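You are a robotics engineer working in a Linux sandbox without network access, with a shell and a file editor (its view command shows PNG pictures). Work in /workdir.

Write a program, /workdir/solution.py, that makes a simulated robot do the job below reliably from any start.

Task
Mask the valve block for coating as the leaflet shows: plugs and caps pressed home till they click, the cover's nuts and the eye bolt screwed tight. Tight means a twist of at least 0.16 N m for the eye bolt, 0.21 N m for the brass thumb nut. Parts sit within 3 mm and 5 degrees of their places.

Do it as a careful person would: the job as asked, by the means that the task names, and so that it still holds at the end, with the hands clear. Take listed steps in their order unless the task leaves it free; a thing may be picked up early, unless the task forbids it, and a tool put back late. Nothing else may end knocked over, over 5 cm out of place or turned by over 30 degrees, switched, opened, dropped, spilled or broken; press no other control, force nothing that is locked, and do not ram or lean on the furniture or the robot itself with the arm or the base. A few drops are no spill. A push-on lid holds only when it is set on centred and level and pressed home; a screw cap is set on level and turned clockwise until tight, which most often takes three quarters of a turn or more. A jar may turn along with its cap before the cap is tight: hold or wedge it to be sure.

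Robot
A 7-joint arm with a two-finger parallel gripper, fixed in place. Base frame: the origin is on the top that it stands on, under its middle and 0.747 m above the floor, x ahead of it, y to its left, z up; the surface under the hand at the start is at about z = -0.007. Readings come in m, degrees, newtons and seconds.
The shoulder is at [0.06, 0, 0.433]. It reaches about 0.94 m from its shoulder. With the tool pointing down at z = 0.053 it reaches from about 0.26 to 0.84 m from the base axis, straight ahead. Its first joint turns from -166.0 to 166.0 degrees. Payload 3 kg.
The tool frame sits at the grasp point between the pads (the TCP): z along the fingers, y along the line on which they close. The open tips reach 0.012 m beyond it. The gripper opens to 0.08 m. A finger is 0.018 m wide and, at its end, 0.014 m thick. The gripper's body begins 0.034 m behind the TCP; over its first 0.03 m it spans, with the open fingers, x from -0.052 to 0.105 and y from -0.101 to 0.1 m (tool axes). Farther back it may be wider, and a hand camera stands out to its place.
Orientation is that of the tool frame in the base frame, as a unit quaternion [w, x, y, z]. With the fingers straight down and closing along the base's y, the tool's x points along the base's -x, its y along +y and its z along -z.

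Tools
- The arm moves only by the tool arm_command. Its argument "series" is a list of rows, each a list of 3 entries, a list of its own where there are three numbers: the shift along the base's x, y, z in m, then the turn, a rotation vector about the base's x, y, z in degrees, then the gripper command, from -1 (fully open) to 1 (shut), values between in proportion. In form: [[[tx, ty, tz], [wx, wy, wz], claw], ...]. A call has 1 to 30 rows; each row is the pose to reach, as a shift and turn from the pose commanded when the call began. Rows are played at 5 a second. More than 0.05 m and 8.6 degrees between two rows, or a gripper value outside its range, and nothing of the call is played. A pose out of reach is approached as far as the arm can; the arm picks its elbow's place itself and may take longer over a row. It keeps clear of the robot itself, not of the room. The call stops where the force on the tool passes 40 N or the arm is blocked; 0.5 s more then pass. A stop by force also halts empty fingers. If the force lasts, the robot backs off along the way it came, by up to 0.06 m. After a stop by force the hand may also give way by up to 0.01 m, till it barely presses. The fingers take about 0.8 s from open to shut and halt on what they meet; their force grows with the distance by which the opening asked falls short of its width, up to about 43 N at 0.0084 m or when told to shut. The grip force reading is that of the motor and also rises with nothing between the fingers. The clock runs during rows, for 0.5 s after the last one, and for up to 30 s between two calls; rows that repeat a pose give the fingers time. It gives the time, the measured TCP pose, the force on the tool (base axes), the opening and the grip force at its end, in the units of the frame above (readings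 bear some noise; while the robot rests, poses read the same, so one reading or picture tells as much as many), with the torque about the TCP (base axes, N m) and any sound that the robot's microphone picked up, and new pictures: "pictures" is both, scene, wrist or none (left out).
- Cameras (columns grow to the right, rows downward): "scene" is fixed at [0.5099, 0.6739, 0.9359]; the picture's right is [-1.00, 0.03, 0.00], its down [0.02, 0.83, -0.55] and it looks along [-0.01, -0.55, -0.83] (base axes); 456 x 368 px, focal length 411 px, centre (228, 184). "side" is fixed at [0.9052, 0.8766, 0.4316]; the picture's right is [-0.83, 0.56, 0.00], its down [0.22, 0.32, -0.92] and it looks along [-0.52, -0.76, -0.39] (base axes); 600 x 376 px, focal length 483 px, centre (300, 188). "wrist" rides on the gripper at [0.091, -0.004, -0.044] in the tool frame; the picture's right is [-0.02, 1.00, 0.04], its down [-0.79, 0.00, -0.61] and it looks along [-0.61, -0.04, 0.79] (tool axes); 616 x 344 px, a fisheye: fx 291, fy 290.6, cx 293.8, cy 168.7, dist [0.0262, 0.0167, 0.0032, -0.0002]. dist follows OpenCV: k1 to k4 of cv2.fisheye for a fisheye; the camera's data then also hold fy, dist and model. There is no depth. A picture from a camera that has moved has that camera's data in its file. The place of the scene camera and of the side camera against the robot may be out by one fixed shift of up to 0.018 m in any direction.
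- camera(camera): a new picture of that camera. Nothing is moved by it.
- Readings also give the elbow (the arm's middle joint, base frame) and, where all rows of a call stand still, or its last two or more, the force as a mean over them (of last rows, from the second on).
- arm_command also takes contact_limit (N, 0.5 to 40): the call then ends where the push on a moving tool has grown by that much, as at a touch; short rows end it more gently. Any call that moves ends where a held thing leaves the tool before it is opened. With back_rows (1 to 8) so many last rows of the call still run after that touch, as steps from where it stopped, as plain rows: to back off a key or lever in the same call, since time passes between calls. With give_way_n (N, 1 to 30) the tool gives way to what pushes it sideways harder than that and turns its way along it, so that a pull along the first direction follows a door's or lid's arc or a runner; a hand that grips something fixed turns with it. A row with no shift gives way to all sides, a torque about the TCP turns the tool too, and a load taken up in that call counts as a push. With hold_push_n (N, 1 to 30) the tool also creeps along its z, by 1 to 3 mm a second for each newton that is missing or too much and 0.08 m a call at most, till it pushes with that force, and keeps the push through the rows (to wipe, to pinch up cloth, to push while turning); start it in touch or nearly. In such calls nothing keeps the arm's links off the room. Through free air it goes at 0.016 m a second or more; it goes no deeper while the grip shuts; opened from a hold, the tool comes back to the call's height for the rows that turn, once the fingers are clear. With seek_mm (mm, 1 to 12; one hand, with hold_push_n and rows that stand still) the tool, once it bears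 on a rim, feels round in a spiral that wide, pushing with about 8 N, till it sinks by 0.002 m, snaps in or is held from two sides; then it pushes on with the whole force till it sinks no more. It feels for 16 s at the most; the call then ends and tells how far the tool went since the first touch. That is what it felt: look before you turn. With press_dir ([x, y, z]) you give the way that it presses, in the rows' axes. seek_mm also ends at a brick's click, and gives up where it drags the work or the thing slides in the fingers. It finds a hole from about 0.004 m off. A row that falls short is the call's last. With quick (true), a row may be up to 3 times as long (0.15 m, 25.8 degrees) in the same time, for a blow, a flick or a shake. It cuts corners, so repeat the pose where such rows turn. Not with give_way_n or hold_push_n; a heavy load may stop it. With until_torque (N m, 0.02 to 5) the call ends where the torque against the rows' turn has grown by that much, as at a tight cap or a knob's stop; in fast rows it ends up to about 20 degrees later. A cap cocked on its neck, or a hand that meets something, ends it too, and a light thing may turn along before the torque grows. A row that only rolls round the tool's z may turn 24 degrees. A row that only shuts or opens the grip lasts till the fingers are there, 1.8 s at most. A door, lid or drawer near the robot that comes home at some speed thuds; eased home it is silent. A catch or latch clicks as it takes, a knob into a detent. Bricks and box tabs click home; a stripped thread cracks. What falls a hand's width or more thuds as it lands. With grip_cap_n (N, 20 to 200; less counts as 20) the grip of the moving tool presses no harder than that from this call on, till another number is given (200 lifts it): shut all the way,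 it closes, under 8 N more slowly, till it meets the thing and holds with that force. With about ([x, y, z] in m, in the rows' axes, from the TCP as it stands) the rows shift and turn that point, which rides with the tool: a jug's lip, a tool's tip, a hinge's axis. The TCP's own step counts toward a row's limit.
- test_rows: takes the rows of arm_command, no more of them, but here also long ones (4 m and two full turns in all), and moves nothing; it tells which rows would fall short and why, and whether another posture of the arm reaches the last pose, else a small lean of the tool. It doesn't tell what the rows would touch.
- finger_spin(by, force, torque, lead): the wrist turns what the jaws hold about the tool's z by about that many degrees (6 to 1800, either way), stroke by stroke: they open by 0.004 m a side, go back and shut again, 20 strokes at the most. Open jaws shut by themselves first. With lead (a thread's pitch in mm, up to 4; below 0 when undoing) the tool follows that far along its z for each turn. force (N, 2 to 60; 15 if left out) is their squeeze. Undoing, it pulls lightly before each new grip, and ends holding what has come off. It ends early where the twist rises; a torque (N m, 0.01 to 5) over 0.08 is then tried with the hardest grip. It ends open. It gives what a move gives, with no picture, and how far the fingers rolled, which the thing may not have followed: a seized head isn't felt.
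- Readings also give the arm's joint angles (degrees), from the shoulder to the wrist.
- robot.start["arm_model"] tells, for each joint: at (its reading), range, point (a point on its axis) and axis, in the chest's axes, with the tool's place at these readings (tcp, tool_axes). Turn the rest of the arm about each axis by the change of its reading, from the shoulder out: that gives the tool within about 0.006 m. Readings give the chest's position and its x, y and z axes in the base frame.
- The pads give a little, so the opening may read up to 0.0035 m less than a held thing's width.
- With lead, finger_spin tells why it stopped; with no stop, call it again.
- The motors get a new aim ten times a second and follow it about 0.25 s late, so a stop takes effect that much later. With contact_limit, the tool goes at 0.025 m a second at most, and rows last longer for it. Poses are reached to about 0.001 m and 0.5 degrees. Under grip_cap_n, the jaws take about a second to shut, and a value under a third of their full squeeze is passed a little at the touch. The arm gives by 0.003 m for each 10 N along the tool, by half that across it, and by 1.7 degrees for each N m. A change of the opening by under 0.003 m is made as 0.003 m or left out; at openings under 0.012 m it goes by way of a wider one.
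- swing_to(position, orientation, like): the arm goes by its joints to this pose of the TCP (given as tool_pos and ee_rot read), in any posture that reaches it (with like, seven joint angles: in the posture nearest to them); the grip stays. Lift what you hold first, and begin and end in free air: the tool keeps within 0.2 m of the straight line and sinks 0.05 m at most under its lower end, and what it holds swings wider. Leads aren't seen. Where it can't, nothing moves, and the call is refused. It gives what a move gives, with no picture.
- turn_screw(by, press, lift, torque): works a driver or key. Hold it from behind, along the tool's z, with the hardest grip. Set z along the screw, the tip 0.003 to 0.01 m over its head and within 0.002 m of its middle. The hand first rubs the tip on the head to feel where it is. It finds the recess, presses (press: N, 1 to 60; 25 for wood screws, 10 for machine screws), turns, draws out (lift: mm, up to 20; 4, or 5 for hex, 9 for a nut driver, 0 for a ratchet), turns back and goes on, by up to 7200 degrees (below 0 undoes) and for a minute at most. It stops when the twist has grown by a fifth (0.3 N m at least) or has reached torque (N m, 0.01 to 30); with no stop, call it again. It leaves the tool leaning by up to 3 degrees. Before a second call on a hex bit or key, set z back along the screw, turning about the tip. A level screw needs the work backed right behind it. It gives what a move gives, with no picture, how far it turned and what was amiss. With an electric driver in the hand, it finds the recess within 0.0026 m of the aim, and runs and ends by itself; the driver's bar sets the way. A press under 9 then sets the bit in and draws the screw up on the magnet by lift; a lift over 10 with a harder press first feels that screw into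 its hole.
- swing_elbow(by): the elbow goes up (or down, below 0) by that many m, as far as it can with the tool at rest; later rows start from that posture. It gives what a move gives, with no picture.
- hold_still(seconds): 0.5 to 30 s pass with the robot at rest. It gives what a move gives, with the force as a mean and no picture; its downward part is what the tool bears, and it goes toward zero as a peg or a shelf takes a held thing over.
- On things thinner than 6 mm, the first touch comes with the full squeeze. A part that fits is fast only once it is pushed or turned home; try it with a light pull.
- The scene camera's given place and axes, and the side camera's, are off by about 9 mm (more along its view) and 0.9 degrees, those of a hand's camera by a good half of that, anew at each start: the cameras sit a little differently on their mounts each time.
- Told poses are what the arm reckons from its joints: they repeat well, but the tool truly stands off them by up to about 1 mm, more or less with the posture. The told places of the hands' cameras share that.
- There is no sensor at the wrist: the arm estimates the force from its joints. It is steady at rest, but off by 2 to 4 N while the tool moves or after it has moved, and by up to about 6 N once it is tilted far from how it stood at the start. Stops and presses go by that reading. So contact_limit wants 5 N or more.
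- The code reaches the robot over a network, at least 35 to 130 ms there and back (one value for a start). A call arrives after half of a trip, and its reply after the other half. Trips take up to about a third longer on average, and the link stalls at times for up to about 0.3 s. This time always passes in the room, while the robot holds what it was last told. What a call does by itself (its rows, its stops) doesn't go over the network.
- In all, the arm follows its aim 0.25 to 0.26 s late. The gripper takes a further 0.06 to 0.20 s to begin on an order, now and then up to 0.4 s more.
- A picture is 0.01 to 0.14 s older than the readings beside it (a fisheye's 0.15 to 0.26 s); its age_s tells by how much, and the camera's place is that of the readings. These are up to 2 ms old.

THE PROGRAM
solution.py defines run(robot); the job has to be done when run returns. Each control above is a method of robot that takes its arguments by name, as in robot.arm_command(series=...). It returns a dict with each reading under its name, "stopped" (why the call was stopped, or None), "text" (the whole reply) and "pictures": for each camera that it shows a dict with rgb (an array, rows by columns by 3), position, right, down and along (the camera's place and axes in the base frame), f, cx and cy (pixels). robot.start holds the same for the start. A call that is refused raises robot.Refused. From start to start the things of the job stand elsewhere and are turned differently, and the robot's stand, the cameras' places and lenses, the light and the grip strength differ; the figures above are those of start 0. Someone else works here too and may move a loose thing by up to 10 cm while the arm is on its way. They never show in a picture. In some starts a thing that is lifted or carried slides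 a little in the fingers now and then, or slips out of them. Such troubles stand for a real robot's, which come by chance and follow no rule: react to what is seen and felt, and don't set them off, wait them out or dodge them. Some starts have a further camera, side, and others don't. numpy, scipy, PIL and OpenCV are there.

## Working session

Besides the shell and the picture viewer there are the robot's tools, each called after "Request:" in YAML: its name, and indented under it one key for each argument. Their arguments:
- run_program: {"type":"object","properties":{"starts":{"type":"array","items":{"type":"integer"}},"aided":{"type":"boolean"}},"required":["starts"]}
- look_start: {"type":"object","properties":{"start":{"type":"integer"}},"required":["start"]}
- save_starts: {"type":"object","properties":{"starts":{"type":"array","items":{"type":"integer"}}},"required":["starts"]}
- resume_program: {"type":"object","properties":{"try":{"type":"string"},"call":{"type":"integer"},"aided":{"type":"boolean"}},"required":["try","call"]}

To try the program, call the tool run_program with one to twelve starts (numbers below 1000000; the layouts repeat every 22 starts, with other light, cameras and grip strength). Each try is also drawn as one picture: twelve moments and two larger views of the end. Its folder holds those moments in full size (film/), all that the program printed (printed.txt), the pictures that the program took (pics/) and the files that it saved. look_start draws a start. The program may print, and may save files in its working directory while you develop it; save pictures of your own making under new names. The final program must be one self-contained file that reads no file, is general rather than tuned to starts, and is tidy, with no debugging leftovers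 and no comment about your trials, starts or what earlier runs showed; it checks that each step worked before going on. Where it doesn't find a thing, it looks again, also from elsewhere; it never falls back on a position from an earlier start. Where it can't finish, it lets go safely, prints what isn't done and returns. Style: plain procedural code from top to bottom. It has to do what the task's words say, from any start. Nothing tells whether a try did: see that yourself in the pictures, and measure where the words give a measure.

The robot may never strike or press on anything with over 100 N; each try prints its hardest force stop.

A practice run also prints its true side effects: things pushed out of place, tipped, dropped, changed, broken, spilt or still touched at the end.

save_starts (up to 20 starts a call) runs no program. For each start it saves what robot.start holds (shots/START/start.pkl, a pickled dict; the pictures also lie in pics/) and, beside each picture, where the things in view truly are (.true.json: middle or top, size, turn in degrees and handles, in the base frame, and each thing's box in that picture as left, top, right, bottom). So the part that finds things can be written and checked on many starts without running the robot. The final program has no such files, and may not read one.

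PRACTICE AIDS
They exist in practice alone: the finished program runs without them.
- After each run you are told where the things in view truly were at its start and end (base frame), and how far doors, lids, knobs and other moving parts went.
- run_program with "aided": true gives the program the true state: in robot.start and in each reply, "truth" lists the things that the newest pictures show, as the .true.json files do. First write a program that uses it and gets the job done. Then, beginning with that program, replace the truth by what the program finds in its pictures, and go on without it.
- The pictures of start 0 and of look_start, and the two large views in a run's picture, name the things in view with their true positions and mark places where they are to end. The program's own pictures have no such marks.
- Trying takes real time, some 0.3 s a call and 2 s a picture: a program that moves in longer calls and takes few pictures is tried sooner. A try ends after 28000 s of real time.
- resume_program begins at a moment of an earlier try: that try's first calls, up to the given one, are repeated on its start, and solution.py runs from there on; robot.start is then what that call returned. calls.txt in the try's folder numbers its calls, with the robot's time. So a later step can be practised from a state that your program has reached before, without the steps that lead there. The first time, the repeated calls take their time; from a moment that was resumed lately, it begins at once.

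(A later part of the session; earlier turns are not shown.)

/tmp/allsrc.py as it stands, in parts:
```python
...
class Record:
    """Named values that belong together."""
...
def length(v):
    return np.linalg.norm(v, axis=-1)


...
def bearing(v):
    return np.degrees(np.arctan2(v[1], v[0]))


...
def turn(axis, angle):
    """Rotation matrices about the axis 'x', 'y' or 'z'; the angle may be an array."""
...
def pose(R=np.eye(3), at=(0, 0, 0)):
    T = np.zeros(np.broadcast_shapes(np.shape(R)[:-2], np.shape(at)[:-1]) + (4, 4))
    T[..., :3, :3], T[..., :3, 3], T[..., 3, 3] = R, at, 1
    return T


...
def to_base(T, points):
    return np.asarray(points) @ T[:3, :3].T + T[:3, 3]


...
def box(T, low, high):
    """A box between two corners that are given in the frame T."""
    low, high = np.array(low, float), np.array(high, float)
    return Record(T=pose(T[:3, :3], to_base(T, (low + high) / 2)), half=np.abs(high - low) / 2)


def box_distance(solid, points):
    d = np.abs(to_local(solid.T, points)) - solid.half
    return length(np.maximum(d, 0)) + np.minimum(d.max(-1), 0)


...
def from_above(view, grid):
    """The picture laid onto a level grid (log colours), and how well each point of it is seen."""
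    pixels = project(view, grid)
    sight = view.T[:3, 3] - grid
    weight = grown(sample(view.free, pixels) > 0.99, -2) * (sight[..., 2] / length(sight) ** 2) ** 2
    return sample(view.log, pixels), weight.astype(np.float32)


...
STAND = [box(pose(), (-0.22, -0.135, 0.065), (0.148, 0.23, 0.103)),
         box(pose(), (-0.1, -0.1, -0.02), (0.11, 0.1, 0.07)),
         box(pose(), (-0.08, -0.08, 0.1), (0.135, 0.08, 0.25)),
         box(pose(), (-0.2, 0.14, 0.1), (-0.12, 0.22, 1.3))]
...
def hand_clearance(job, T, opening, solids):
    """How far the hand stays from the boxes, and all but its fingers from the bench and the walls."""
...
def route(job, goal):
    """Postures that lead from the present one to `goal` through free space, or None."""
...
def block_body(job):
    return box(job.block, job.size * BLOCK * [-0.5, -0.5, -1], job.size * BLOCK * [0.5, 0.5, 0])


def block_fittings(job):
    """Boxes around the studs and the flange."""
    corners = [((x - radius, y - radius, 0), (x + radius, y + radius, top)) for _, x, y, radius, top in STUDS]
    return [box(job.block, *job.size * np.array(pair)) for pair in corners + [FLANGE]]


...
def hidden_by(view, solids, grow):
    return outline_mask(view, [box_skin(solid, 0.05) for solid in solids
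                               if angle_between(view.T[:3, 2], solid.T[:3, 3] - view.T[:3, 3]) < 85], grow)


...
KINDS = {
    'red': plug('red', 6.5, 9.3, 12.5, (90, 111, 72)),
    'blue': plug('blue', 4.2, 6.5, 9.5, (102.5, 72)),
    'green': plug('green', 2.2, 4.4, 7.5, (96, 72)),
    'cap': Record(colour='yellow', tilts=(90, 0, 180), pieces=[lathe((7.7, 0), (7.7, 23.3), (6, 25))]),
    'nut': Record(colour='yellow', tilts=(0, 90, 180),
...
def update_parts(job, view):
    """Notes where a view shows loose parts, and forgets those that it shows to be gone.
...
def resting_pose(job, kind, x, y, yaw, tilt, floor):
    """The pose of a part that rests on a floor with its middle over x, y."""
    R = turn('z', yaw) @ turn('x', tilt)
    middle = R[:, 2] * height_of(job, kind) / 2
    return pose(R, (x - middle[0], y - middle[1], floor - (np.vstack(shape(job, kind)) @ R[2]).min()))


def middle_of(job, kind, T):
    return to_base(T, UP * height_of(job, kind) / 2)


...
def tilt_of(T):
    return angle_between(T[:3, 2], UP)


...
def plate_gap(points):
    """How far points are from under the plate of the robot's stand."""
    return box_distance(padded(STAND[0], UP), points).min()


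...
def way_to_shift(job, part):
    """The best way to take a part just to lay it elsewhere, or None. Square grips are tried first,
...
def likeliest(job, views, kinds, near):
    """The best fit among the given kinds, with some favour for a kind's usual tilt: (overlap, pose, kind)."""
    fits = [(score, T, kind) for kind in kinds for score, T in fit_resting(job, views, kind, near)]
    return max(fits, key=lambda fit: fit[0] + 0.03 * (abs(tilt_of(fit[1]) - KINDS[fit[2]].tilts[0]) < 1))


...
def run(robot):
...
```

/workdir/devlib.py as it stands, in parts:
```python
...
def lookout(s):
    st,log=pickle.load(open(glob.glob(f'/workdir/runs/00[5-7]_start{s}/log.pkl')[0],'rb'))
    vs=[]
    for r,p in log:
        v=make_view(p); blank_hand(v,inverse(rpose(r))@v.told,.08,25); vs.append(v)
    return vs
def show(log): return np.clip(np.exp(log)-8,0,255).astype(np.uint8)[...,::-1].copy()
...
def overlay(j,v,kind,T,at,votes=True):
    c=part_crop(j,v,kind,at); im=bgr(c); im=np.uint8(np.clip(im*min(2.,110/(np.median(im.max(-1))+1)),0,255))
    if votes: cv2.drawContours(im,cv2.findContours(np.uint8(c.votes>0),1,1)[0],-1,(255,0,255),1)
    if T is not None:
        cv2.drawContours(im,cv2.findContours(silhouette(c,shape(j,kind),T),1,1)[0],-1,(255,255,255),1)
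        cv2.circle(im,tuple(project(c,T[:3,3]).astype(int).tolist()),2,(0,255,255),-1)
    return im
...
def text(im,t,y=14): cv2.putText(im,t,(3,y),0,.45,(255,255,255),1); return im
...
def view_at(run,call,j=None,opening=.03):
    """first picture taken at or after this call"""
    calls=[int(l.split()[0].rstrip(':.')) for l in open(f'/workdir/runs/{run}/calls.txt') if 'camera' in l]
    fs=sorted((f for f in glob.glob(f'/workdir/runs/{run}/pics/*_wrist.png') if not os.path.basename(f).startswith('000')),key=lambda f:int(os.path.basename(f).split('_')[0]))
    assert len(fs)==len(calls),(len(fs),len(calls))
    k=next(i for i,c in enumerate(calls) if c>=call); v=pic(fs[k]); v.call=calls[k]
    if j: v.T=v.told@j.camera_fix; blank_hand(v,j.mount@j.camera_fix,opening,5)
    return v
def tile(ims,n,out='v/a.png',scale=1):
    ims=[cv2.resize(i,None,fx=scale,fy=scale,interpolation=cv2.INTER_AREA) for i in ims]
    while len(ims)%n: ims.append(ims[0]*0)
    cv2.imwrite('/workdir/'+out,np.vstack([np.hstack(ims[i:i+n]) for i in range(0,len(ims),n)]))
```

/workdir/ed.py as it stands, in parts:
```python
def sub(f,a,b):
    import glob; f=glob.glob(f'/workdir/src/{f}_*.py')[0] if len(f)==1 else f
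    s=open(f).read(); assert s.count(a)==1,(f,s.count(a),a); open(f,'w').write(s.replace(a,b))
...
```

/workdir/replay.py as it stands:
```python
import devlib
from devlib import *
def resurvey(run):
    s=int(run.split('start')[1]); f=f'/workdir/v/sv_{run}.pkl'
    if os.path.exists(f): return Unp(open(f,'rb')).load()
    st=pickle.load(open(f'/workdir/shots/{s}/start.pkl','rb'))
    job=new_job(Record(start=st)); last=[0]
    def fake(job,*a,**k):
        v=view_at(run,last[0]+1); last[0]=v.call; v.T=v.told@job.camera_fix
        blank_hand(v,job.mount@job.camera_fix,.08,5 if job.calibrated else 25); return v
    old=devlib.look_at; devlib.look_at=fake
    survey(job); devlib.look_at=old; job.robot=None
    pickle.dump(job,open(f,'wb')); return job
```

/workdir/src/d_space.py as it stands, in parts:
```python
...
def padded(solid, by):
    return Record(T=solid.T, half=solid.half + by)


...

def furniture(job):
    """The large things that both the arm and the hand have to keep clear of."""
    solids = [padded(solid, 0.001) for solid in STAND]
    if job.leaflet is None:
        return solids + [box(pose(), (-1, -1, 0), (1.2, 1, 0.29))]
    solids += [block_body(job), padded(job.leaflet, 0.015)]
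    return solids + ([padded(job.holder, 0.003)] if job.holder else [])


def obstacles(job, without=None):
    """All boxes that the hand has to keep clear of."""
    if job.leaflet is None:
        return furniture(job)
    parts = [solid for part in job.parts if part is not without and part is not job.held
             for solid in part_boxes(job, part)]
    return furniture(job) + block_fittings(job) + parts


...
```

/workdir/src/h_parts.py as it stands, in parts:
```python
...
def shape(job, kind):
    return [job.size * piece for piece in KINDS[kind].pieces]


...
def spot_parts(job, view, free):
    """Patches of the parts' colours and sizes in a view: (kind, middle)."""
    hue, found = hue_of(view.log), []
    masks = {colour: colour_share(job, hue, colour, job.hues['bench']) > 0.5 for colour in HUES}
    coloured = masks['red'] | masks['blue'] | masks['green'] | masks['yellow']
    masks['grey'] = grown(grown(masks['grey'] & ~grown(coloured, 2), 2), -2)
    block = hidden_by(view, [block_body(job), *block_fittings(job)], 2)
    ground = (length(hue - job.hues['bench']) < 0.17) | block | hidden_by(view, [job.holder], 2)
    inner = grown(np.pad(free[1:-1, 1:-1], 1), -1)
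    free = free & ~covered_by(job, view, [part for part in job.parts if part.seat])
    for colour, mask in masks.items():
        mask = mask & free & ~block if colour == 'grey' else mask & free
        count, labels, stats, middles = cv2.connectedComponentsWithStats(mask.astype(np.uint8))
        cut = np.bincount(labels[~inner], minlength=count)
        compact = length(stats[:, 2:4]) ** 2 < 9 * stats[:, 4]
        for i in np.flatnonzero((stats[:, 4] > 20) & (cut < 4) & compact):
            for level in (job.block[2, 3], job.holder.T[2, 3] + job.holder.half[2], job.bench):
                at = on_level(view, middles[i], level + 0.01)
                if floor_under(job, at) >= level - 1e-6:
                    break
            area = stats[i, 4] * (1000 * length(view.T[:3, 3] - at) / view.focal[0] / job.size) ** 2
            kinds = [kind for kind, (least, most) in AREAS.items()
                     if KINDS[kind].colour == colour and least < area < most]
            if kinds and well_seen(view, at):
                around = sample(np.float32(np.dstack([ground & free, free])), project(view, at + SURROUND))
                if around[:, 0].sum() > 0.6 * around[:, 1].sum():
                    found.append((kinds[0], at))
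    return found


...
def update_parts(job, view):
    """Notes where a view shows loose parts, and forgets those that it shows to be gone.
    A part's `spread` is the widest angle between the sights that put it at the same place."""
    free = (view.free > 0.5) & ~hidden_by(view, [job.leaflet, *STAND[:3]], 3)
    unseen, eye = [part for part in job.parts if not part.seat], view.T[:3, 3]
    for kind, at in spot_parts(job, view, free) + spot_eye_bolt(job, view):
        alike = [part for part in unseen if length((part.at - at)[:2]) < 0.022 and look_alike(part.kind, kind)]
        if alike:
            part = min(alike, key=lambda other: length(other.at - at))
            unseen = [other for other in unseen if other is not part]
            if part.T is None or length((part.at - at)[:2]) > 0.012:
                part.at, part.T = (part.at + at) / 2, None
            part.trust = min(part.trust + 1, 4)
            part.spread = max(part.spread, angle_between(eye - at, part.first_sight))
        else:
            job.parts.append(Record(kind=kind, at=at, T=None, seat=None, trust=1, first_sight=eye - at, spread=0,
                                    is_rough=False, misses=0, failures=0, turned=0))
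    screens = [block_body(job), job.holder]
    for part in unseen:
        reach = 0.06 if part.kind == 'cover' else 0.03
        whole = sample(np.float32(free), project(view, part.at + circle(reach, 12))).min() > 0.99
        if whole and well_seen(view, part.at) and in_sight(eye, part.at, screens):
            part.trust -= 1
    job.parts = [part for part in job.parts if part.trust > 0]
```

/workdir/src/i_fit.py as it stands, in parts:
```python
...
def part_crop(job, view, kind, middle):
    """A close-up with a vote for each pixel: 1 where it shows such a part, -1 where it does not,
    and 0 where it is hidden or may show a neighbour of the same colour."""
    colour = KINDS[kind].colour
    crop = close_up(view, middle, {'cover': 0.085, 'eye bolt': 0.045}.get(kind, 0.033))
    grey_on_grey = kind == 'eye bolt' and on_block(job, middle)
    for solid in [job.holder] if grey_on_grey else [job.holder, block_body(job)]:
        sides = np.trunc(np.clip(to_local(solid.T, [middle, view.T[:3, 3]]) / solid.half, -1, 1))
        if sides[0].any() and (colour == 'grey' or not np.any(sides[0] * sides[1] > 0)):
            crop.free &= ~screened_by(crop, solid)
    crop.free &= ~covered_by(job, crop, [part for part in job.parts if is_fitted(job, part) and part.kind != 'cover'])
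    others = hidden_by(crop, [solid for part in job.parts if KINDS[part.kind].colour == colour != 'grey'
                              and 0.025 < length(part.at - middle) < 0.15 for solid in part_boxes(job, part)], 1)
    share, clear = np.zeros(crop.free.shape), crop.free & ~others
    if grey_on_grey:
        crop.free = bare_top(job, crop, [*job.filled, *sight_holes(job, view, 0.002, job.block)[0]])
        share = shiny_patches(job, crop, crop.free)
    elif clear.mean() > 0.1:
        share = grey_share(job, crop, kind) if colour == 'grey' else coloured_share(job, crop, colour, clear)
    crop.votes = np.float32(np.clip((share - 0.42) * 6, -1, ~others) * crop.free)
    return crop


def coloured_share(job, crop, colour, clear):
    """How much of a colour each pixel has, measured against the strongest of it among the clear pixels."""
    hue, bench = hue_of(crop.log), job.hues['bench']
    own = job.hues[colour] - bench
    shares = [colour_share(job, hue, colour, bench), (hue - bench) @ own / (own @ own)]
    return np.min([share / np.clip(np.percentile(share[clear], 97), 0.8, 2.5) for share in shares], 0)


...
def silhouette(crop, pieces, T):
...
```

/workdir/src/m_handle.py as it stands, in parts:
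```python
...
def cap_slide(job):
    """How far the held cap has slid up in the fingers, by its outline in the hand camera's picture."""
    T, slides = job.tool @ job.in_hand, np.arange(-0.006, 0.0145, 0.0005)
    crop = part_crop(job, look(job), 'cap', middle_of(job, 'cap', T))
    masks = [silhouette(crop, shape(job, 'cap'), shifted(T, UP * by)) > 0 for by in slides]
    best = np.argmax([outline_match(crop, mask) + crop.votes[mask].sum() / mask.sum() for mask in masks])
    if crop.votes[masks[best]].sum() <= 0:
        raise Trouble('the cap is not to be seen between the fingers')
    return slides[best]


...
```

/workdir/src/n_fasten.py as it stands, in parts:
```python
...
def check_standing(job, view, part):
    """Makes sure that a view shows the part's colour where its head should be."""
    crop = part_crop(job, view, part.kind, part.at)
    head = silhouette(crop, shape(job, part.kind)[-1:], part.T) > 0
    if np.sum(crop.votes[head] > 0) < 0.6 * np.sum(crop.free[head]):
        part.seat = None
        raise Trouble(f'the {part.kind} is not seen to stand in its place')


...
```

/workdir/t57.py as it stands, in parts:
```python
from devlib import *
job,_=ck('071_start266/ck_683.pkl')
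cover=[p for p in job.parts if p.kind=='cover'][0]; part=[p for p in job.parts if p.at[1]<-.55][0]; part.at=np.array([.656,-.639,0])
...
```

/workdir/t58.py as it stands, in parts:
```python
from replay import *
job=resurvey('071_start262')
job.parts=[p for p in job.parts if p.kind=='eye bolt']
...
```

View /workdir/v/a.png

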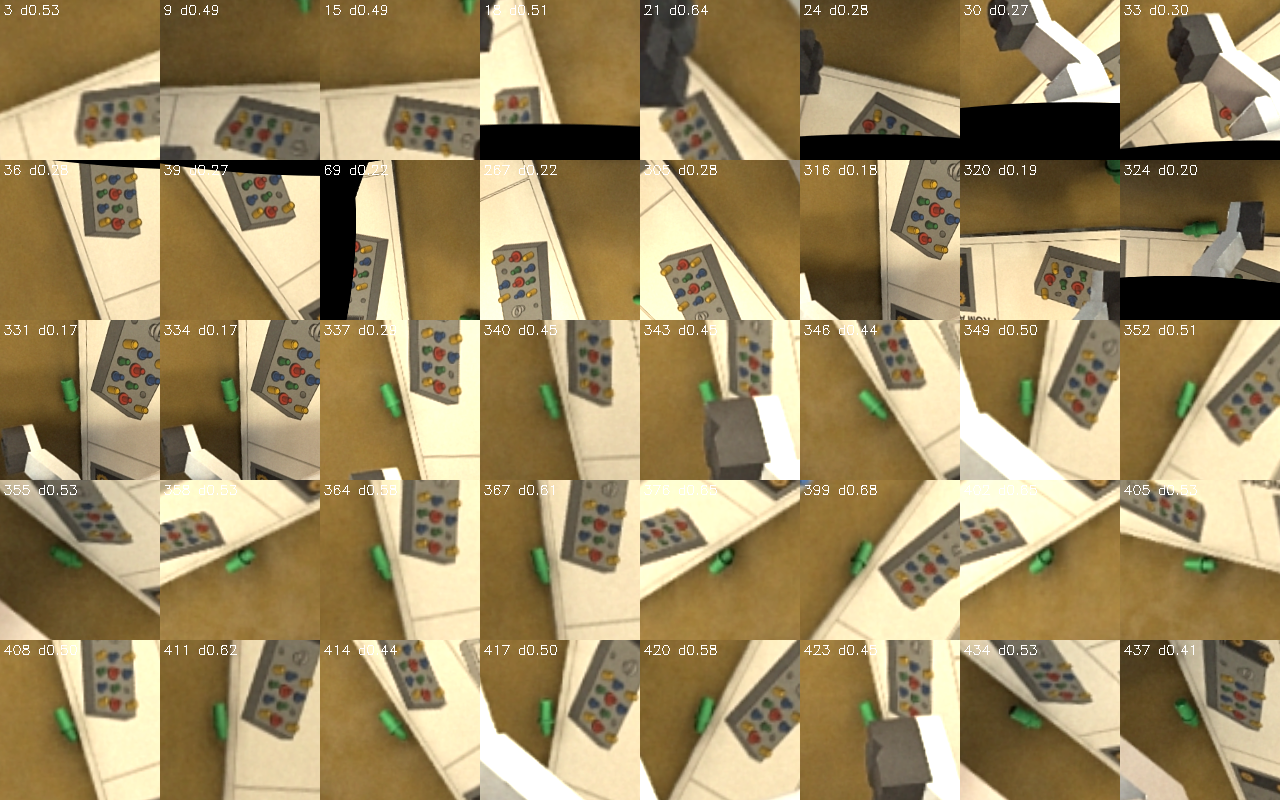

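```bash
cd /workdir && cat src/k_grasp.py; sed -n 1,50p src/c_arm.py
```

```text
# ---------------------------------------------------------------- choosing grasps

HOVER = 0.04
PLAY = 0.016
LEAST_GAP = 0.0008
AS_RAKE = Record(kind='cover')  # stands in for a seat when the cover is to be held by one end


def grip_width(job, kind):
    return job.size * {'cap': 0.0154, 'nut': 0.0265, 'eye bolt': 0.034, 'cover': 0.044}.get(kind, 0.011)


def tilt_of(T):
    return angle_between(T[:3, 2], UP)


def grasp(job, kind, slant, spin=0):
    """The tool's pose in a part's frame: the fingers come in at `slant` to its axis and close across it,
    with the camera on the side of the part's lower end."""
    ahead = TIP * np.cos(np.radians(slant)) + 0.009 * abs(np.sin(np.radians(slant)))
    height = ahead + {'cap': 0.008, 'nut': 0.003, 'cover': 0.002}.get(kind, job.size * 0.015 + 0.0015)
    if kind == 'eye bolt':
        height = job.size * 0.0325 + (0.009 if spin % 180 else 0.002)
    return pose(turn('z', spin - 90) @ turn('y', 180 - slant), UP * height)


def off_floor(job, T, opening):
    """A grasp, raised if the fingertips would meet the face below."""
    tips = to_base(T, [(x, y, TIP) for x in (-0.009, 0.009) for y in (-0.014 - opening / 2, 0.014 + opening / 2)])
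    return shifted(T, UP * max(floor_under(job, T[:3, 3]) + 0.001 - tips[:, 2].min(), 0))


def plate_gap(points):
    """How far points are from under the plate of the robot's stand."""
    return box_distance(padded(STAND[0], UP), points).min()


def backed_off(T, by):
    """The tool's pose higher up. Where it slants in under the plate, it is also drawn back as far."""
    under = tilt_of(T) < 150 and plate_gap(T[:3, 3]) < 0.008
    return shifted(T, by * (UP - under * unit(T[:3, 2] * [1, 1, 0])))


def hand_gaps(job, solids, poses, openings):
    """The least gap that the hand leaves as it sinks into each of the poses; -1 where it is out of reach."""
    gaps = np.full(len(poses), -1.0)
    for i in np.unique(postures(job, poses)[0]):
        gaps[i] = hand_clearance(job, poses[i], openings[i], solids)
        for lift in (HOVER, HOVER / 2) if gaps[i] > -0.005 else ():
            gaps[i] = min(gaps[i], hand_clearance(job, backed_off(poses[i], lift), openings[i], solids))
    return gaps


def from_overhead(job, part, poses, opening, costs=0, least=LEAST_GAP):
    """Yields those of the poses that the hand can sink into from above, the roomiest and easiest first."""
    poses = np.reshape(poses, (-1, 4, 4))
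    openings = np.zeros(len(poses)) + opening
    gaps = hand_gaps(job, obstacles(job, part), poses, openings)
    usable = np.flatnonzero(gaps > least)
    for way in reachable(job, poses[usable], (costs + 0.002 / np.maximum(gaps, 1e-4))[usable]):
        way.index = usable[way.index]
        way.opening, way.above = openings[way.index], backed_off(way.T, HOVER)
        way.q = nearest_posture(job, way.above, way.q)
        if way.q is not None:
            yield way


def first(ways):
    return next(ways, None)


def seat_pose(job, seat):
    return job.block @ pose(at=job.size * seat.at)


def way_to_seat(job, part, seat, in_hand, least=LEAST_GAP):
    """The best tool pose that has a part in its seat, when it is held like that, or None."""
    spins = np.arange(0, 360, 180 if part.kind == 'cover' else 7.5)
    poses = seat_pose(job, seat) @ pose(turn('z', spins)) @ inverse(in_hand)
    return first(from_overhead(job, part, poses, grip_width(job, part.kind) + PLAY / 2, 0, least))


def needs_turning(kind, T):
    """Whether a part has to be turned over on the bench first. Caps and nuts are fitted from upright."""
    return tilt_of(T) > (20 if kind in ('cap', 'nut') else 150)


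def is_taken_flat(kind, T):
    return kind == 'eye bolt' and tilt_of(T) < 20


def opening_for(job, kind, T):
    return (0.009 if is_taken_flat(kind, T) else grip_width(job, kind)) + PLAY + 0.01 * (tilt_of(T) > 150)


def turning_grasps(job, kind, T):
    """Grasps that slant so far that the hand can tip a part towards upright, and their costs."""
    lying, found = tilt_of(T) < 150, []
    at = to_base(T, UP * (0.0175 if lying else 0.008))
    for pitch, cost in ((-52, 0), (-45, 0.3), (30, 0), (23, 0.5)):
        for heading in [90 * np.sign(pitch)] if lying else range(0, 360, 30):
            tool = pose(tool_turn(bearing(T[:, 0]) + heading, pitch), at)
            found.append((inverse(T) @ off_floor(job, tool, opening_for(job, kind, T)), cost))
    return found


def fitting_grasps(job, part, T, seat):
    """The grasps (in its frame) by which a part that lies at T could go to its seat, or be turned
    over if it needs that, and their costs."""
    tilt, opening, found = tilt_of(T), opening_for(job, part.kind, T), []
    if needs_turning(part.kind, T):
        return turning_grasps(job, part.kind, T)
    if seat is AS_RAKE:
        by_its_end = shifted(grasp(job, part.kind, -51), (0, -0.044 * job.size, 0))
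        return [(pose(turn('z', spin)) @ by_its_end, 0) for spin in (0, 180)]
    if tilt < 20:
        spins = {'cover': (0, 180), 'eye bolt': (90, 270)}.get(part.kind, range(0, 360, 30))
        for slant in (0, -20, 20, -40):
            way = way_to_seat(job, part, seat, inverse(grasp(job, part.kind, slant)))
            found += [(grasp(job, part.kind, slant, spin), way.cost + abs(slant) / 10) for spin in spins if way]
    else:
        for pitch in (35, 42, 48, 53):
            held = grasp(job, part.kind, tilt - pitch)
            held[1, 3] = (off_floor(job, T @ held, opening) - T @ held)[2, 3] / T[2, 1]
            way = way_to_seat(job, part, seat, inverse(held))
            found += [(held, way.cost)] if way else []
    return found


def way_to_fit(job, part, seat):
    """The best way to take a part by one of its fitting grasps, or None."""
    grasps = fitting_grasps(job, part, part.T, seat)
    return first(from_overhead(job, part, [part.T @ held for held, _ in grasps],
                               opening_for(job, part.kind, part.T), np.array([cost for _, cost in grasps])))


def shifting_grip(job, part, corners, skew, pitch, lean, offset, lift):
    """A grip on a part that is only to be laid elsewhere: the tool's pose, the opening and the cost.
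    `skew` is its heading against the part's length, `offset` its place along that heading, from -1 to 1,
    and `lift` how far up it takes the part, from 0 to 1."""
    heading, lying = bearing(part.T[:, 0]) - 90 + skew, 20 < tilt_of(part.T) < 150
    askew = abs(wrapped(skew, 180)) if lying or part.kind == 'cover' else 0
    at, (along, across, _) = part.at, turn('z', heading).T
    if askew < 20 and part.kind not in ('cap', 'nut', 'cover') and tilt_of(part.T) < 150:
        at = to_base(part.T, UP * job.size * (0.0325 if part.kind == 'eye bolt' else 0.026))
    reach = 0.035 if part.kind == 'cover' and askew < 40 else 0.014 if lying and askew < 20 else 0.008
    at = at + offset * reach * along
    between = np.r_[0, (corners[np.abs((corners - at) @ along) < 0.016] - at) @ across]
    at, opening = at + across * (between.max() + between.min()) / 2, np.ptp(between) + 0.008 + abs(lean) / 5000
    cost = abs(pitch) / 60 + (abs(lean) + min(askew, 110 - askew)) / 15 + 2 * offset ** 2 + 4 * lift
    T = shifted(off_floor(job, pose(tool_turn(heading, pitch, lean), at), opening), UP * lift * 0.008)
    pads = to_base(T, [[(x, y * np.ptp(between), TIP) for x in (-0.009, 0.009)] for y in (-0.5, 0.5)])
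    both_hold = pads[..., 2].min(1).max() < part.at[2] + 0.001
    return T, opening, cost if opening < FULL_OPENING and both_hold else np.inf


def way_to_shift(job, part):
    """The best way to take a part just to lay it elsewhere, or None. Square grips are tried first,
    then others, and last such as lie close to the roomiest of these."""
    corners, pitches = to_base(part.T, np.vstack(shape(job, part.kind))), (-53, -45, -30, -15, 0, 10, 20, 30)
    choices = np.array(list(product((0, 180), pitches, (0, -10, 10), [0], [0])))
    is_covered = plate_gap(part.at) < 0.005
    for stage in range(9 if is_covered else 6):
        if len(choices) == 0:
            break
        poses, openings, costs = map(np.array, zip(*(shifting_grip(job, part, corners, *choice) for choice in choices)))
        choices, poses, openings, costs = [values[costs < np.inf] for values in (choices, poses, openings, costs)]
        way = first(from_overhead(job, part, poses, openings, costs))
        if way and (stage or way.cost < 3.5):
            return way
        if stage:
            roomiest = choices[np.argsort(-hand_gaps(job, obstacles(job, part), poses, openings))[:25]]
            choices = job.chance.normal(np.repeat(roomiest, 30, 0), [5, 4, 4, 0.25, 0.3 * is_covered])
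            choices[:, 2:] = np.clip(choices[:, 2:], [-14, -1, 0], [14, 1, 1])
        else:
            choices = np.array(list(product(range(0, 360, 15), pitches, (0, -10, 10), (0, -0.5, 0.5, -1, 1), [0])))
    return None


def righted(job):
    """The tool's turn that has the held part as nearly upright as the bench allows."""
    turns = tool_turn(0, np.arange(-60, 45))
    load = np.vstack([to_base(job.in_hand, np.vstack(shape(job, job.held.kind))), FINGER_SKIN])
    turns = turns[(turns[:, 2] @ HAND_SKIN.T).min(1) > (turns[:, 2] @ load.T).min(1) + 0.005]
    return turns[np.argmax(turns[:, 2] @ job.in_hand[:3, 2])]


def free_spots(job, part):
    """Places on the bench with room around them, the handiest first."""
    grid = level_grid(np.r_[job.middle[:2], job.bench], 0.42, 0.02).reshape(-1, 3)
    gaps = [box_distance(solid, grid + UP * lift) for solid in obstacles(job, part) for lift in (0.01, 0.08)]
    gap = np.min(gaps + [depth_inside(job.worktop, grid) + 0.045], 0)
    cost = 0.1 / np.maximum(gap, 1e-3) + ((length(grid[:, :2]) - 0.52) / 0.22) ** 2
    spots, needed = [], 0.04 if part.kind == 'cover' else height_of(job, part.kind)
    for i in np.argsort(cost):
        if gap[i] > needed and len(spots) < 18 and all(length(grid[i] - spot) > 0.05 for spot in spots):
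            spots.append(grid[i])
    return spots


def way_to_lay(job, seat=None):
    """Where to lay the held part down; if a seat is given, so that it can be fitted from there."""
    part, opening = job.held, job.opening + PLAY
    load = to_base(job.in_hand, np.vstack(shape(job, part.kind)))
    height = 0.0005 - (np.vstack([load, finger_skin(opening)]) @ job.rest_turn[2]).min()
    turns, spots = turn('z', np.arange(0, 360, 20)) @ job.rest_turn, free_spots(job, part)
    overhang = turns @ middle_of(job, part.kind, job.in_hand) * [1, 1, 0]
    lays = [pose(turns, spot + UP * height - overhang) for spot in spots]
    grasps = fitting_grasps(job, part, lays[0][0] @ job.in_hand, seat)[:4] if seat and lays else []
    for k in range(0, len(lays) if grasps else 0, 3):
        some = np.vstack(lays[k:k + 3])
        picks = [T @ job.in_hand @ held for T in some for held, _ in grasps]
        costs = np.tile([cost for _, cost in grasps], len(some))
        for taken in from_overhead(job, part, picks, opening, costs):
            way = first(from_overhead(job, part, some[taken.index // len(grasps)], opening))
            if way:
                return way
    for poses in lays:
        way = first(from_overhead(job, part, poses, opening))
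        if way:
            return way
    raise Trouble('there is no free place on the bench')


# ---------------------------------------------------------------- the arm's shape and postures

SHOULDER = np.array([0.06, 0, 0.433])
UPPER_ARM = np.array([0.0825, 0, 0.316])
FOREARM = np.array([-0.0825, 0, 0.384])
WRIST_TO_TCP = np.array([-0.088, 0, 0.207])
FULL_OPENING = 0.08
TIP = 0.012

STAND = [box(pose(), (-0.22, -0.135, 0.065), (0.148, 0.23, 0.103)),
         box(pose(), (-0.1, -0.1, -0.02), (0.11, 0.1, 0.07)),
         box(pose(), (-0.08, -0.08, 0.1), (0.135, 0.08, 0.25)),
         box(pose(), (-0.2, 0.14, 0.1), (-0.12, 0.22, 1.3))]
COLUMN = box(pose(), (-0.01, -0.07, 0.2), (0.13, 0.07, 0.5))
HAND = [box(pose(), (-0.018, -0.101, -0.05), (0.018, 0.101, -0.034)),
        box(pose(), (-0.022, -0.104, -0.075), (0.022, 0.101, -0.045)),
        box(pose(), (-0.03, -0.104, -0.105), (0.03, 0.101, -0.075)),
        box(pose(), (-0.036, -0.095, -0.145), (0.036, 0.085, -0.105)),
        box(pose(), (-0.052, -0.016, -0.08), (-0.028, 0.016, -0.045)),
        box(pose(turn('y', -35), (0.088, 0, -0.066)), (-0.013, -0.02, -0.015), (0.017, 0.02, 0.014)),
        box(pose(turn('y', -25), (0.055, 0, -0.082)), (-0.03, -0.01, -0.006), (0.03, 0.01, 0.006))]
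FINGER = [box(pose(), (-0.009, 0, -0.008), (0.009, 0.014, TIP)),
          box(pose(), (-0.0095, 0.008, -0.014), (0.0095, 0.02, -0.008)),
          box(pose(), (-0.0105, 0.011, -0.034), (0.0105, 0.026, -0.016))]
HAND_SKIN = np.vstack([box_skin(solid, 0.009) for solid in HAND])
FINGER_SKIN = np.vstack([box_skin(solid, 0.005) for solid in FINGER])


def finger_skin(opening):
    finger = FINGER_SKIN + [0, opening / 2, 0]
    return np.vstack([finger, finger * [1, -1, 1]])


def arm_chain(q):
    """The tool's pose at joint angles q, and balls (middles, radii) that enclose the links."""
    R3 = turn('z', q[0]) @ turn('y', q[1]) @ turn('z', q[2])
    R4 = R3 @ turn('y', q[3])
    R5 = R4 @ turn('z', q[4])
    R6 = R5 @ turn('y', q[5])
    elbow = SHOULDER + R3 @ UPPER_ARM
    wrist = elbow + R4 @ FOREARM
    on_forearm = np.array([[0, 0, -0.3, 0.068], [0, 0, -0.23, 0.066], [0, 0.05, -0.16, 0.055],
                           [0, 0.075, -0.09, 0.045], [0, 0.075, -0.01, 0.062], [0, 0.01, 0, 0.066]])
    on_wrist = np.array([[-0.045, 0, 0, 0.062], [-0.088, 0, -0.03, 0.06], [-0.088, 0, 0.01, 0.056],
                         [-0.088, 0, 0.05, 0.052], [-0.088, 0, 0.085, 0.05]])
    middles = np.vstack([elbow, wrist + on_forearm[:, :3] @ R5.T, wrist + on_wrist[:, :3] @ R6.T])
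    radii = np.r_[0.115, on_forearm[:, 3], on_wrist[:, 3]]
    return pose(R6 @ turn('z', q[6]), wrist + R6 @ WRIST_TO_TCP), middles, radii
```

```bash
cd /workdir && ls v/sv_* ; ls shots | tr '\n' ' '; cat > t64.py <<'E'
from replay import *
from multiprocessing import Pool
runs=[f[6:-4].replace('sv_','') for f in glob.glob('v/sv_*.pkl')]
runs=[os.path.basename(f)[3:-4] for f in glob.glob('v/sv_*.pkl')]
runs=sorted(set(runs+['071_start259','071_start262','071_start266']+[f'079_start{s}' for s in(272,277,279,280,281)]))
def one(run):
    job=resurvey(run); L=job.leaflet
    foot=pose(turn('z',bearing(L.T[:,0])),to_base(L.T,[0,-L.half[1],L.half[2]])); dz=foot[2,3]-job.bench
    foot=foot@pose(at=[0,-dz/np.tan(np.radians(55)),-dz])
    x,y=np.meshgrid(np.arange(-.26,.26,.001),np.arange(.03,-.03,-.001)); g=to_base(foot,np.dstack([x,y,0*x]))
    best=None
    c=0
    for k in range(8):
        v=view_at(run,c+1,job,.08); c=v.call
        log,w=from_above(v,g)
        if best is None or w.sum()>best[0]: best=(w.sum(),log)
    im=show(best[1]); im[30,::4]=(0,0,255)
    for s in(-1,1): im[::3,int(260+s*L.half[0]*1000)]=(0,0,255)
    return text(im,f'{run} {int(run.split("start")[1])%22} {dz*1000:.0f}',55)
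with Pool(6) as p: ims=p.map(one,runs)
tile(ims,2,scale=1.3)
E
python3 t64.py
```

```text
v/sv_053_start197.pkl
v/sv_053_start201.pkl
v/sv_057_start203.pkl
v/sv_057_start213.pkl
v/sv_061_start229.pkl
v/sv_071_start262.pkl
v/sv_071_start266.pkl
v/sv_079_start272.pkl
v/sv_079_start280.pkl
0 1 10 11 12 13 14 148 15 16 17 18 19 197 2 20 201 203 208 21 213 22 229 23 24 25 259 262 266 272 277 279 280 281 3 4 5 6 7 8 9 
```

View /workdir/v/a.png

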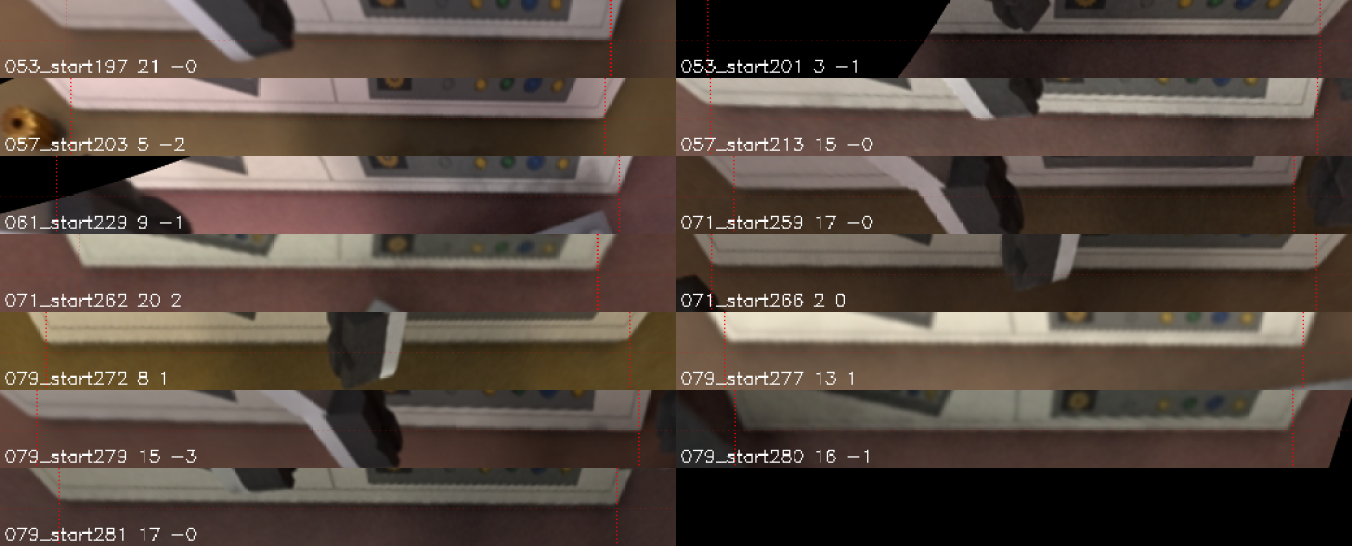

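```bash
cd /workdir && cat ed.py | head -30 && cat > e80.py <<'E'
from ed import *
sub('src/d_space.py','''def furniture(job):
    """The large things that both the arm and the hand have to keep clear of."""''','''def furniture(job, berth=0.015):
    """The large things that both the arm and the hand have to keep clear of, the leaflet by a berth."""''')
sub('src/d_space.py','padded(job.leaflet, 0.015)]','padded(job.leaflet, berth)]')
sub('src/d_space.py','''    """All boxes that the hand has to keep clear of."""''','''    """All boxes that the hand has to keep clear of. It may go close to the leaflet if a part lies there."""''')
sub('src/d_space.py','''    return furniture(job) + block_fittings(job) + parts''','''    nearest = min([box_distance(job.leaflet, part.at) for part in job.parts if part.T is not None], default=1)
    return furniture(job, np.clip(nearest - 0.025, -0.002, 0.015)) + block_fittings(job) + parts''')
sub('src/h_parts.py','''    block = hidden_by(view, [block_body(job), *block_fittings(job)], 2)
    ground = (length(hue - job.hues['bench']) < 0.17) | block | hidden_by(view, [job.holder], 2)''','''    pale = hidden_by(view, [block_body(job), *block_fittings(job), job.leaflet], 2)
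    ground = (length(hue - job.hues['bench']) < 0.17) | pale | hidden_by(view, [job.holder], 2)''')
sub('src/h_parts.py',"mask & free & ~block if","mask & free & ~pale if")
sub('src/h_parts.py','''    """Notes where a view shows loose parts, and forgets those that it shows to be gone.
    A part's `spread` is the widest angle between the sights that put it at the same place."""
    free = (view.free > 0.5) & ~hidden_by(view, [job.leaflet, *STAND[:3]], 3)''','''    """Notes where a view shows loose parts, and forgets those that it shows to be gone or that cannot be.
    A part's `spread` is the widest angle between the sights that put it at the same place."""
    above_foot = box(job.leaflet.T, [0, 0.035, 0] - job.leaflet.half, job.leaflet.half)
    free = (view.free > 0.5) & ~hidden_by(view, [above_foot, *STAND[:3]], 3)''')
sub('src/h_parts.py','''    job.parts = [part for part in job.parts if part.trust > 0]''','''    job.parts = [part for part in job.parts if part.trust > 0
                 and all(box_distance(solid, part.at) > -0.004 for solid in (block_body(job), job.leaflet))]''')
sub('src/i_fit.py','''    for solid in [job.holder] if grey_on_grey else [job.holder, block_body(job)]:''','''    for solid in [job.holder] if grey_on_grey else [job.holder, block_body(job)] + [job.leaflet] * (colour == 'grey'):''')
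sub('src/i_fit.py','''def coloured_share(''','''def shows_otherwise(crop, mask, share):
    """Whether more than a share of a mask's visible pixels vote against the part."""
    return np.sum(crop.votes[mask] < 0) > share * np.sum(crop.free[mask])


def coloured_share(''')
sub('src/n_fasten.py','''    head = silhouette(crop, shape(job, part.kind)[-1:], part.T) > 0
    if np.sum(crop.votes[head] > 0) < 0.6 * np.sum(crop.free[head]):''','''    if shows_otherwise(crop, silhouette(crop, shape(job, part.kind)[-1:], part.T) > 0, 0.4):''')
sub('src/m_handle.py','''    if crop.votes[masks[best]].sum() <= 0:''','''    if shows_otherwise(crop, masks[best], 0.5):''')
E
python3 e80.py && diff -r src good/src078 | grep -c '^<'; python3 V.py 079_start280:700 704 798 802
```

```text
def sub(f,a,b):
    import glob; f=glob.glob(f'/workdir/src/{f}_*.py')[0] if len(f)==1 else f
    s=open(f).read(); assert s.count(a)==1,(f,s.count(a),a); open(f,'w').write(s.replace(a,b))
def redef(f,name,new):
    import glob,re; f=glob.glob(f'/workdir/src/{f}_*.py')[0] if len(f)==1 else f
    s=open(f).read(); a=s.index(f'def {name}('); b=s.index('\n\n\n',a)+3
    open(f,'w').write(s[:a]+(new.strip('\n')+'\n\n\n' if new.strip() else '')+s[b:])
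22
```

View /workdir/v/a.png

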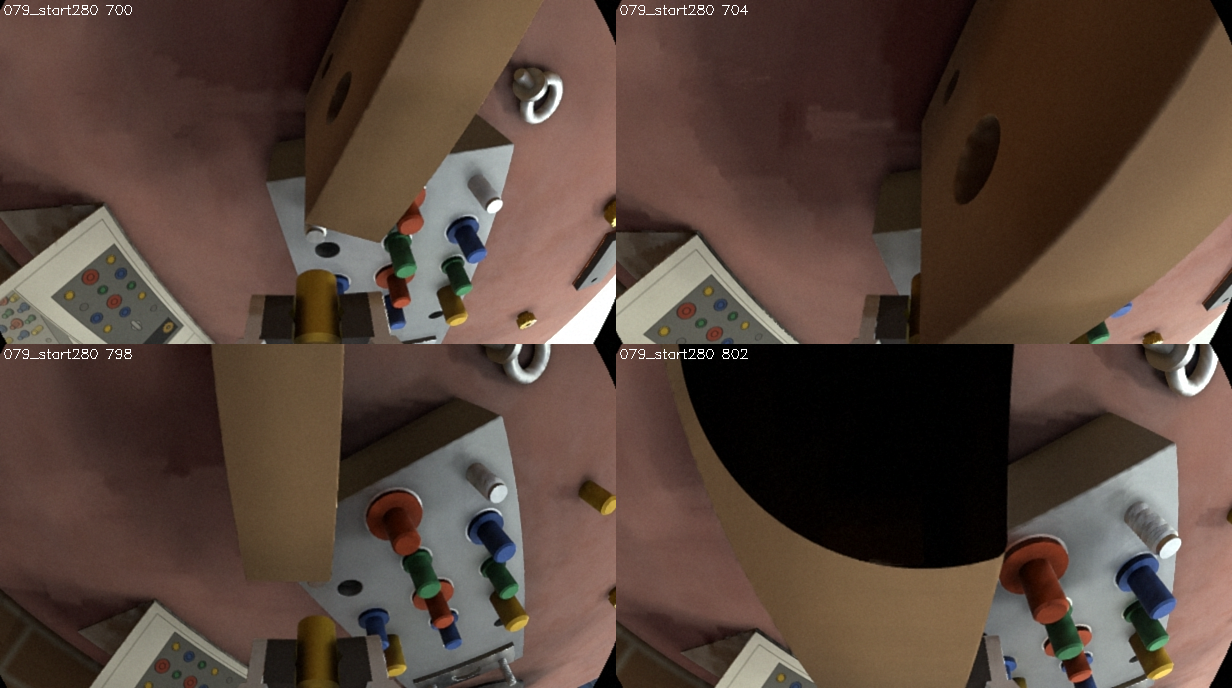

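```bash
cd /workdir; cat > t65.py <<'E'
from replay import *
run='079_start272'
job=resurvey(run)
P=np.array([.435,.432,0])
calls=[int(l.split()[0]) for l in open(f'runs/{run}/calls.txt') if 'camera' in l]
hit=[];other=[];ims=[]
for c in calls:
    v=view_at(run,c,job,.03 if c>45 else .08); job.parts=[]
    update_parts(job,v)
    for p in job.parts:
        if length(p.at-P)<.02: hit.append(c)
        elif box_distance(job.leaflet,p.at)<.04: other.append((c,p.kind,np.round(p.at,3)))
    if c in(324,331,334,337):
        s,T,k=likeliest(job,[v],['green'],P); ims.append(text(overlay(job,v,k,T,P),f'{c} {s:.2f}')); print(middle_of(job,k,T),box_distance(job.leaflet,middle_of(job,k,T)))
print(hit,other); tile(ims,4)
E
python3 t65.py; cat > t66.py <<'E'
from replay import *
from multiprocessing import Pool
def one(a):
    run,seed=a; job=resurvey(run); rng=np.random.default_rng(seed); L=job.leaflet
    kind=rng.choice(['red','blue','green','cap','cap','nut','eye bolt','cover'])
    foot=pose(turn('z',bearing(L.T[:,0])),to_base(L.T,[0,-L.half[1],L.half[2]]))
    x=rng.uniform(-.18,.18); yaw=rng.uniform(0,360); gap=rng.uniform(-.004,.015)
    for y in np.arange(.01,-.1,-.001):
        at=to_base(foot,[x,y,0]); T=resting_pose(job,kind,at[0],at[1],yaw+bearing(L.T[:,0]),KINDS[kind].tilts[0],job.bench)
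        if box_distance(L,to_base(T,np.vstack(shape(job,kind)))).min()>gap: break
    p=Record(kind=kind,T=T,at=middle_of(job,kind,T),seat=None,trust=4,is_rough=False,misses=0,failures=0)
    job.parts=[q for q in job.parts if length(q.at-p.at)>.06]+[p]
    if length(p.at)>.85 or plate_gap(p.at)<.03: return None
    t=time.time(); w=way_to_shift(job,p); ok=None
    if w:
        job.opening=w.opening; job.q=job.lookout.q; ok=route(job,w.q) is not None
    return f'{run[-3:]} {kind:8} x{x:.2f} yaw{yaw:.0f} gap{gap*1000:.0f} r{length(p.at):.2f} {time.time()-t:.0f}s '+(f'cost {w.cost:.1f} tilt {180-tilt_of(w.T):.0f} open {w.opening:.3f} true gap {1000*hand_clearance(job,w.T,w.opening,[L]):.1f} route {ok}' if w else 'NONE')
runs=['079_start272','079_start280','079_start277','079_start279','071_start262','071_start266','057_start203','079_start281']
with Pool(6) as p:
    for r in p.map(one,[(runs[s%8],s) for s in range(48)]):
        if r: print(r)
E
OMP_NUM_THREADS=1 OPENBLAS_NUM_THREADS=1 python3 t66.py
```

```text
[ 0.4358  0.4323 -0.0016] 0.009747867080237296
[ 0.4361  0.4318 -0.0016] 0.01006864330725897
[ 0.4362  0.4319 -0.0016] 0.009995356870940067
[ 0.4353  0.4316 -0.0016] 0.010358850470082462
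[331, 334, 337, 340, 346, 352, 355, 358, 364, 367, 376, 399, 402, 405, 408, 411, 414, 420, 423, 434, 437, 443, 449, 459, 462, 465, 468, 471, 477] []
272 eye bolt x-0.08 yaw15 gap-4 r0.60 0s cost 0.8 tilt 0 open 0.039 true gap 3.1 route True
280 cap      x0.16 yaw52 gap14 r0.51 10s cost 2.6 tilt 10 open 0.023 true gap 8.4 route True
277 eye bolt x-0.07 yaw293 gap-2 r0.63 5s cost 5.6 tilt 45 open 0.055 true gap -0.4 route True
279 eye bolt x-0.09 yaw288 gap7 r0.39 5s cost 3.1 tilt 0 open 0.057 true gap 1.1 route True
262 nut      x0.00 yaw351 gap-2 r0.63 8s cost 2.2 tilt 10 open 0.034 true gap 1.2 route True
266 nut      x0.11 yaw186 gap1 r0.73 1s cost 1.6 tilt 14 open 0.035 true gap 4.6 route True
203 cap      x-0.06 yaw133 gap3 r0.50 6s cost 4.5 tilt 0 open 0.032 true gap 0.3 route True
281 cover    x0.14 yaw279 gap0 r0.64 17s NONE
272 nut      x0.18 yaw115 gap11 r0.76 8s cost 1.2 tilt 20 open 0.032 true gap 4.3 route True
280 cap      x-0.08 yaw217 gap11 r0.31 14s cost 5.6 tilt 15 open 0.038 true gap 3.2 route True
277 eye bolt x-0.11 yaw298 gap-1 r0.67 5s cost 8.1 tilt 53 open 0.055 true gap 1.0 route True
279 blue     x-0.00 yaw217 gap-3 r0.45 9s cost 3.8 tilt 10 open 0.033 true gap 2.1 route True
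262 cap      x0.16 yaw68 gap-1 r0.47 6s cost 4.5 tilt 30 open 0.035 true gap 1.2 route True
266 cover    x0.13 yaw292 gap1 r0.73 4s cost 5.4 tilt 15 open 0.065 true gap 20.7 route True
203 blue     x-0.05 yaw253 gap12 r0.49 9s cost 3.2 tilt 0 open 0.041 true gap 7.6 route True
281 cover    x0.11 yaw124 gap-3 r0.61 3s cost 4.7 tilt 0 open 0.067 true gap 30.0 route True
272 cap      x-0.02 yaw34 gap3 r0.63 1s cost 2.3 tilt 14 open 0.025 true gap 0.1 route True
280 nut      x-0.12 yaw201 gap3 r0.28 24s NONE
277 cover    x0.08 yaw101 gap-2 r0.50 9s NONE
279 cap      x0.15 yaw99 gap-3 r0.57 5s cost 3.8 tilt 14 open 0.035 true gap 1.5 route True
262 cover    x-0.01 yaw44 gap6 r0.65 6s cost 3.1 tilt 18 open 0.052 true gap 16.2 route True
266 green    x0.04 yaw256 gap-2 r0.67 5s cost 6.3 tilt 0 open 0.042 true gap -0.7 route True
203 eye bolt x-0.11 yaw32 gap8 r0.47 0s cost 1.8 tilt 15 open 0.040 true gap 5.6 route True
281 red      x0.05 yaw46 gap-2 r0.57 9s cost 2.8 tilt 10 open 0.033 true gap 5.1 route True
272 cap      x-0.03 yaw207 gap6 r0.62 0s cost 1.7 tilt 10 open 0.025 true gap 3.1 route True
277 eye bolt x-0.10 yaw24 gap10 r0.66 0s cost 0.9 tilt 10 open 0.040 true gap 9.9 route True
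279 red      x-0.07 yaw44 gap2 r0.41 12s cost 2.9 tilt 10 open 0.030 true gap 3.1 route True
262 nut      x0.14 yaw276 gap-3 r0.49 8s cost 2.5 tilt 10 open 0.034 true gap 0.6 route True
266 cover    x0.00 yaw187 gap1 r0.61 1s cost 0.6 tilt 0 open 0.052 true gap 30.0 route True
203 red      x-0.03 yaw33 gap7 r0.50 12s cost 1.8 tilt 0 open 0.032 true gap 9.1 route True
281 cap      x-0.16 yaw242 gap5 r0.42 7s cost 5.3 tilt 10 open 0.038 true gap 1.5 route True
272 cover    x0.03 yaw136 gap2 r0.63 3s cost 2.1 tilt 10 open 0.055 true gap 20.7 route True
280 cover    x0.02 yaw327 gap1 r0.37 1s cost 2.6 tilt 15 open 0.053 true gap 24.3 route True
277 red      x0.13 yaw87 gap8 r0.45 11s cost 2.2 tilt 0 open 0.040 true gap 3.4 route True
279 red      x-0.01 yaw337 gap14 r0.43 1s cost 1.0 tilt 0 open 0.033 true gap 10.6 route True
262 cap      x-0.04 yaw322 gap4 r0.67 7s cost 3.1 tilt 0 open 0.032 true gap 1.3 route True
266 blue     x0.06 yaw25 gap9 r0.67 1s cost 0.9 tilt 0 open 0.027 true gap 2.7 route True
203 blue     x-0.09 yaw259 gap8 r0.48 8s cost 2.5 tilt 0 open 0.041 true gap 0.6 route True
281 cover    x0.01 yaw49 gap2 r0.52 3s cost 2.6 tilt 0 open 0.074 true gap 29.0 route True
272 cap      x0.07 yaw339 gap-3 r0.69 1s cost 3.4 tilt 46 open 0.025 true gap 0.9 route True
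280 nut      x0.10 yaw45 gap12 r0.45 11s cost 0.7 tilt 0 open 0.034 true gap 8.9 route True
277 red      x-0.02 yaw309 gap9 r0.59 11s cost 3.7 tilt 10 open 0.044 true gap 5.2 route True
279 cap      x-0.16 yaw7 gap12 r0.35 0s cost 1.5 tilt 10 open 0.026 true gap 10.3 route True
262 nut      x-0.09 yaw146 gap14 r0.72 8s cost 0.8 tilt 0 open 0.032 true gap 9.2 route True
266 cover    x0.01 yaw275 gap11 r0.63 3s NONE
203 cap      x-0.15 yaw98 gap8 r0.47 5s cost 2.7 tilt 10 open 0.032 true gap 2.7 route True
281 red      x0.09 yaw167 gap-2 r0.61 3s cost 2.8 tilt 14 open 0.036 true gap -0.0 route True
```

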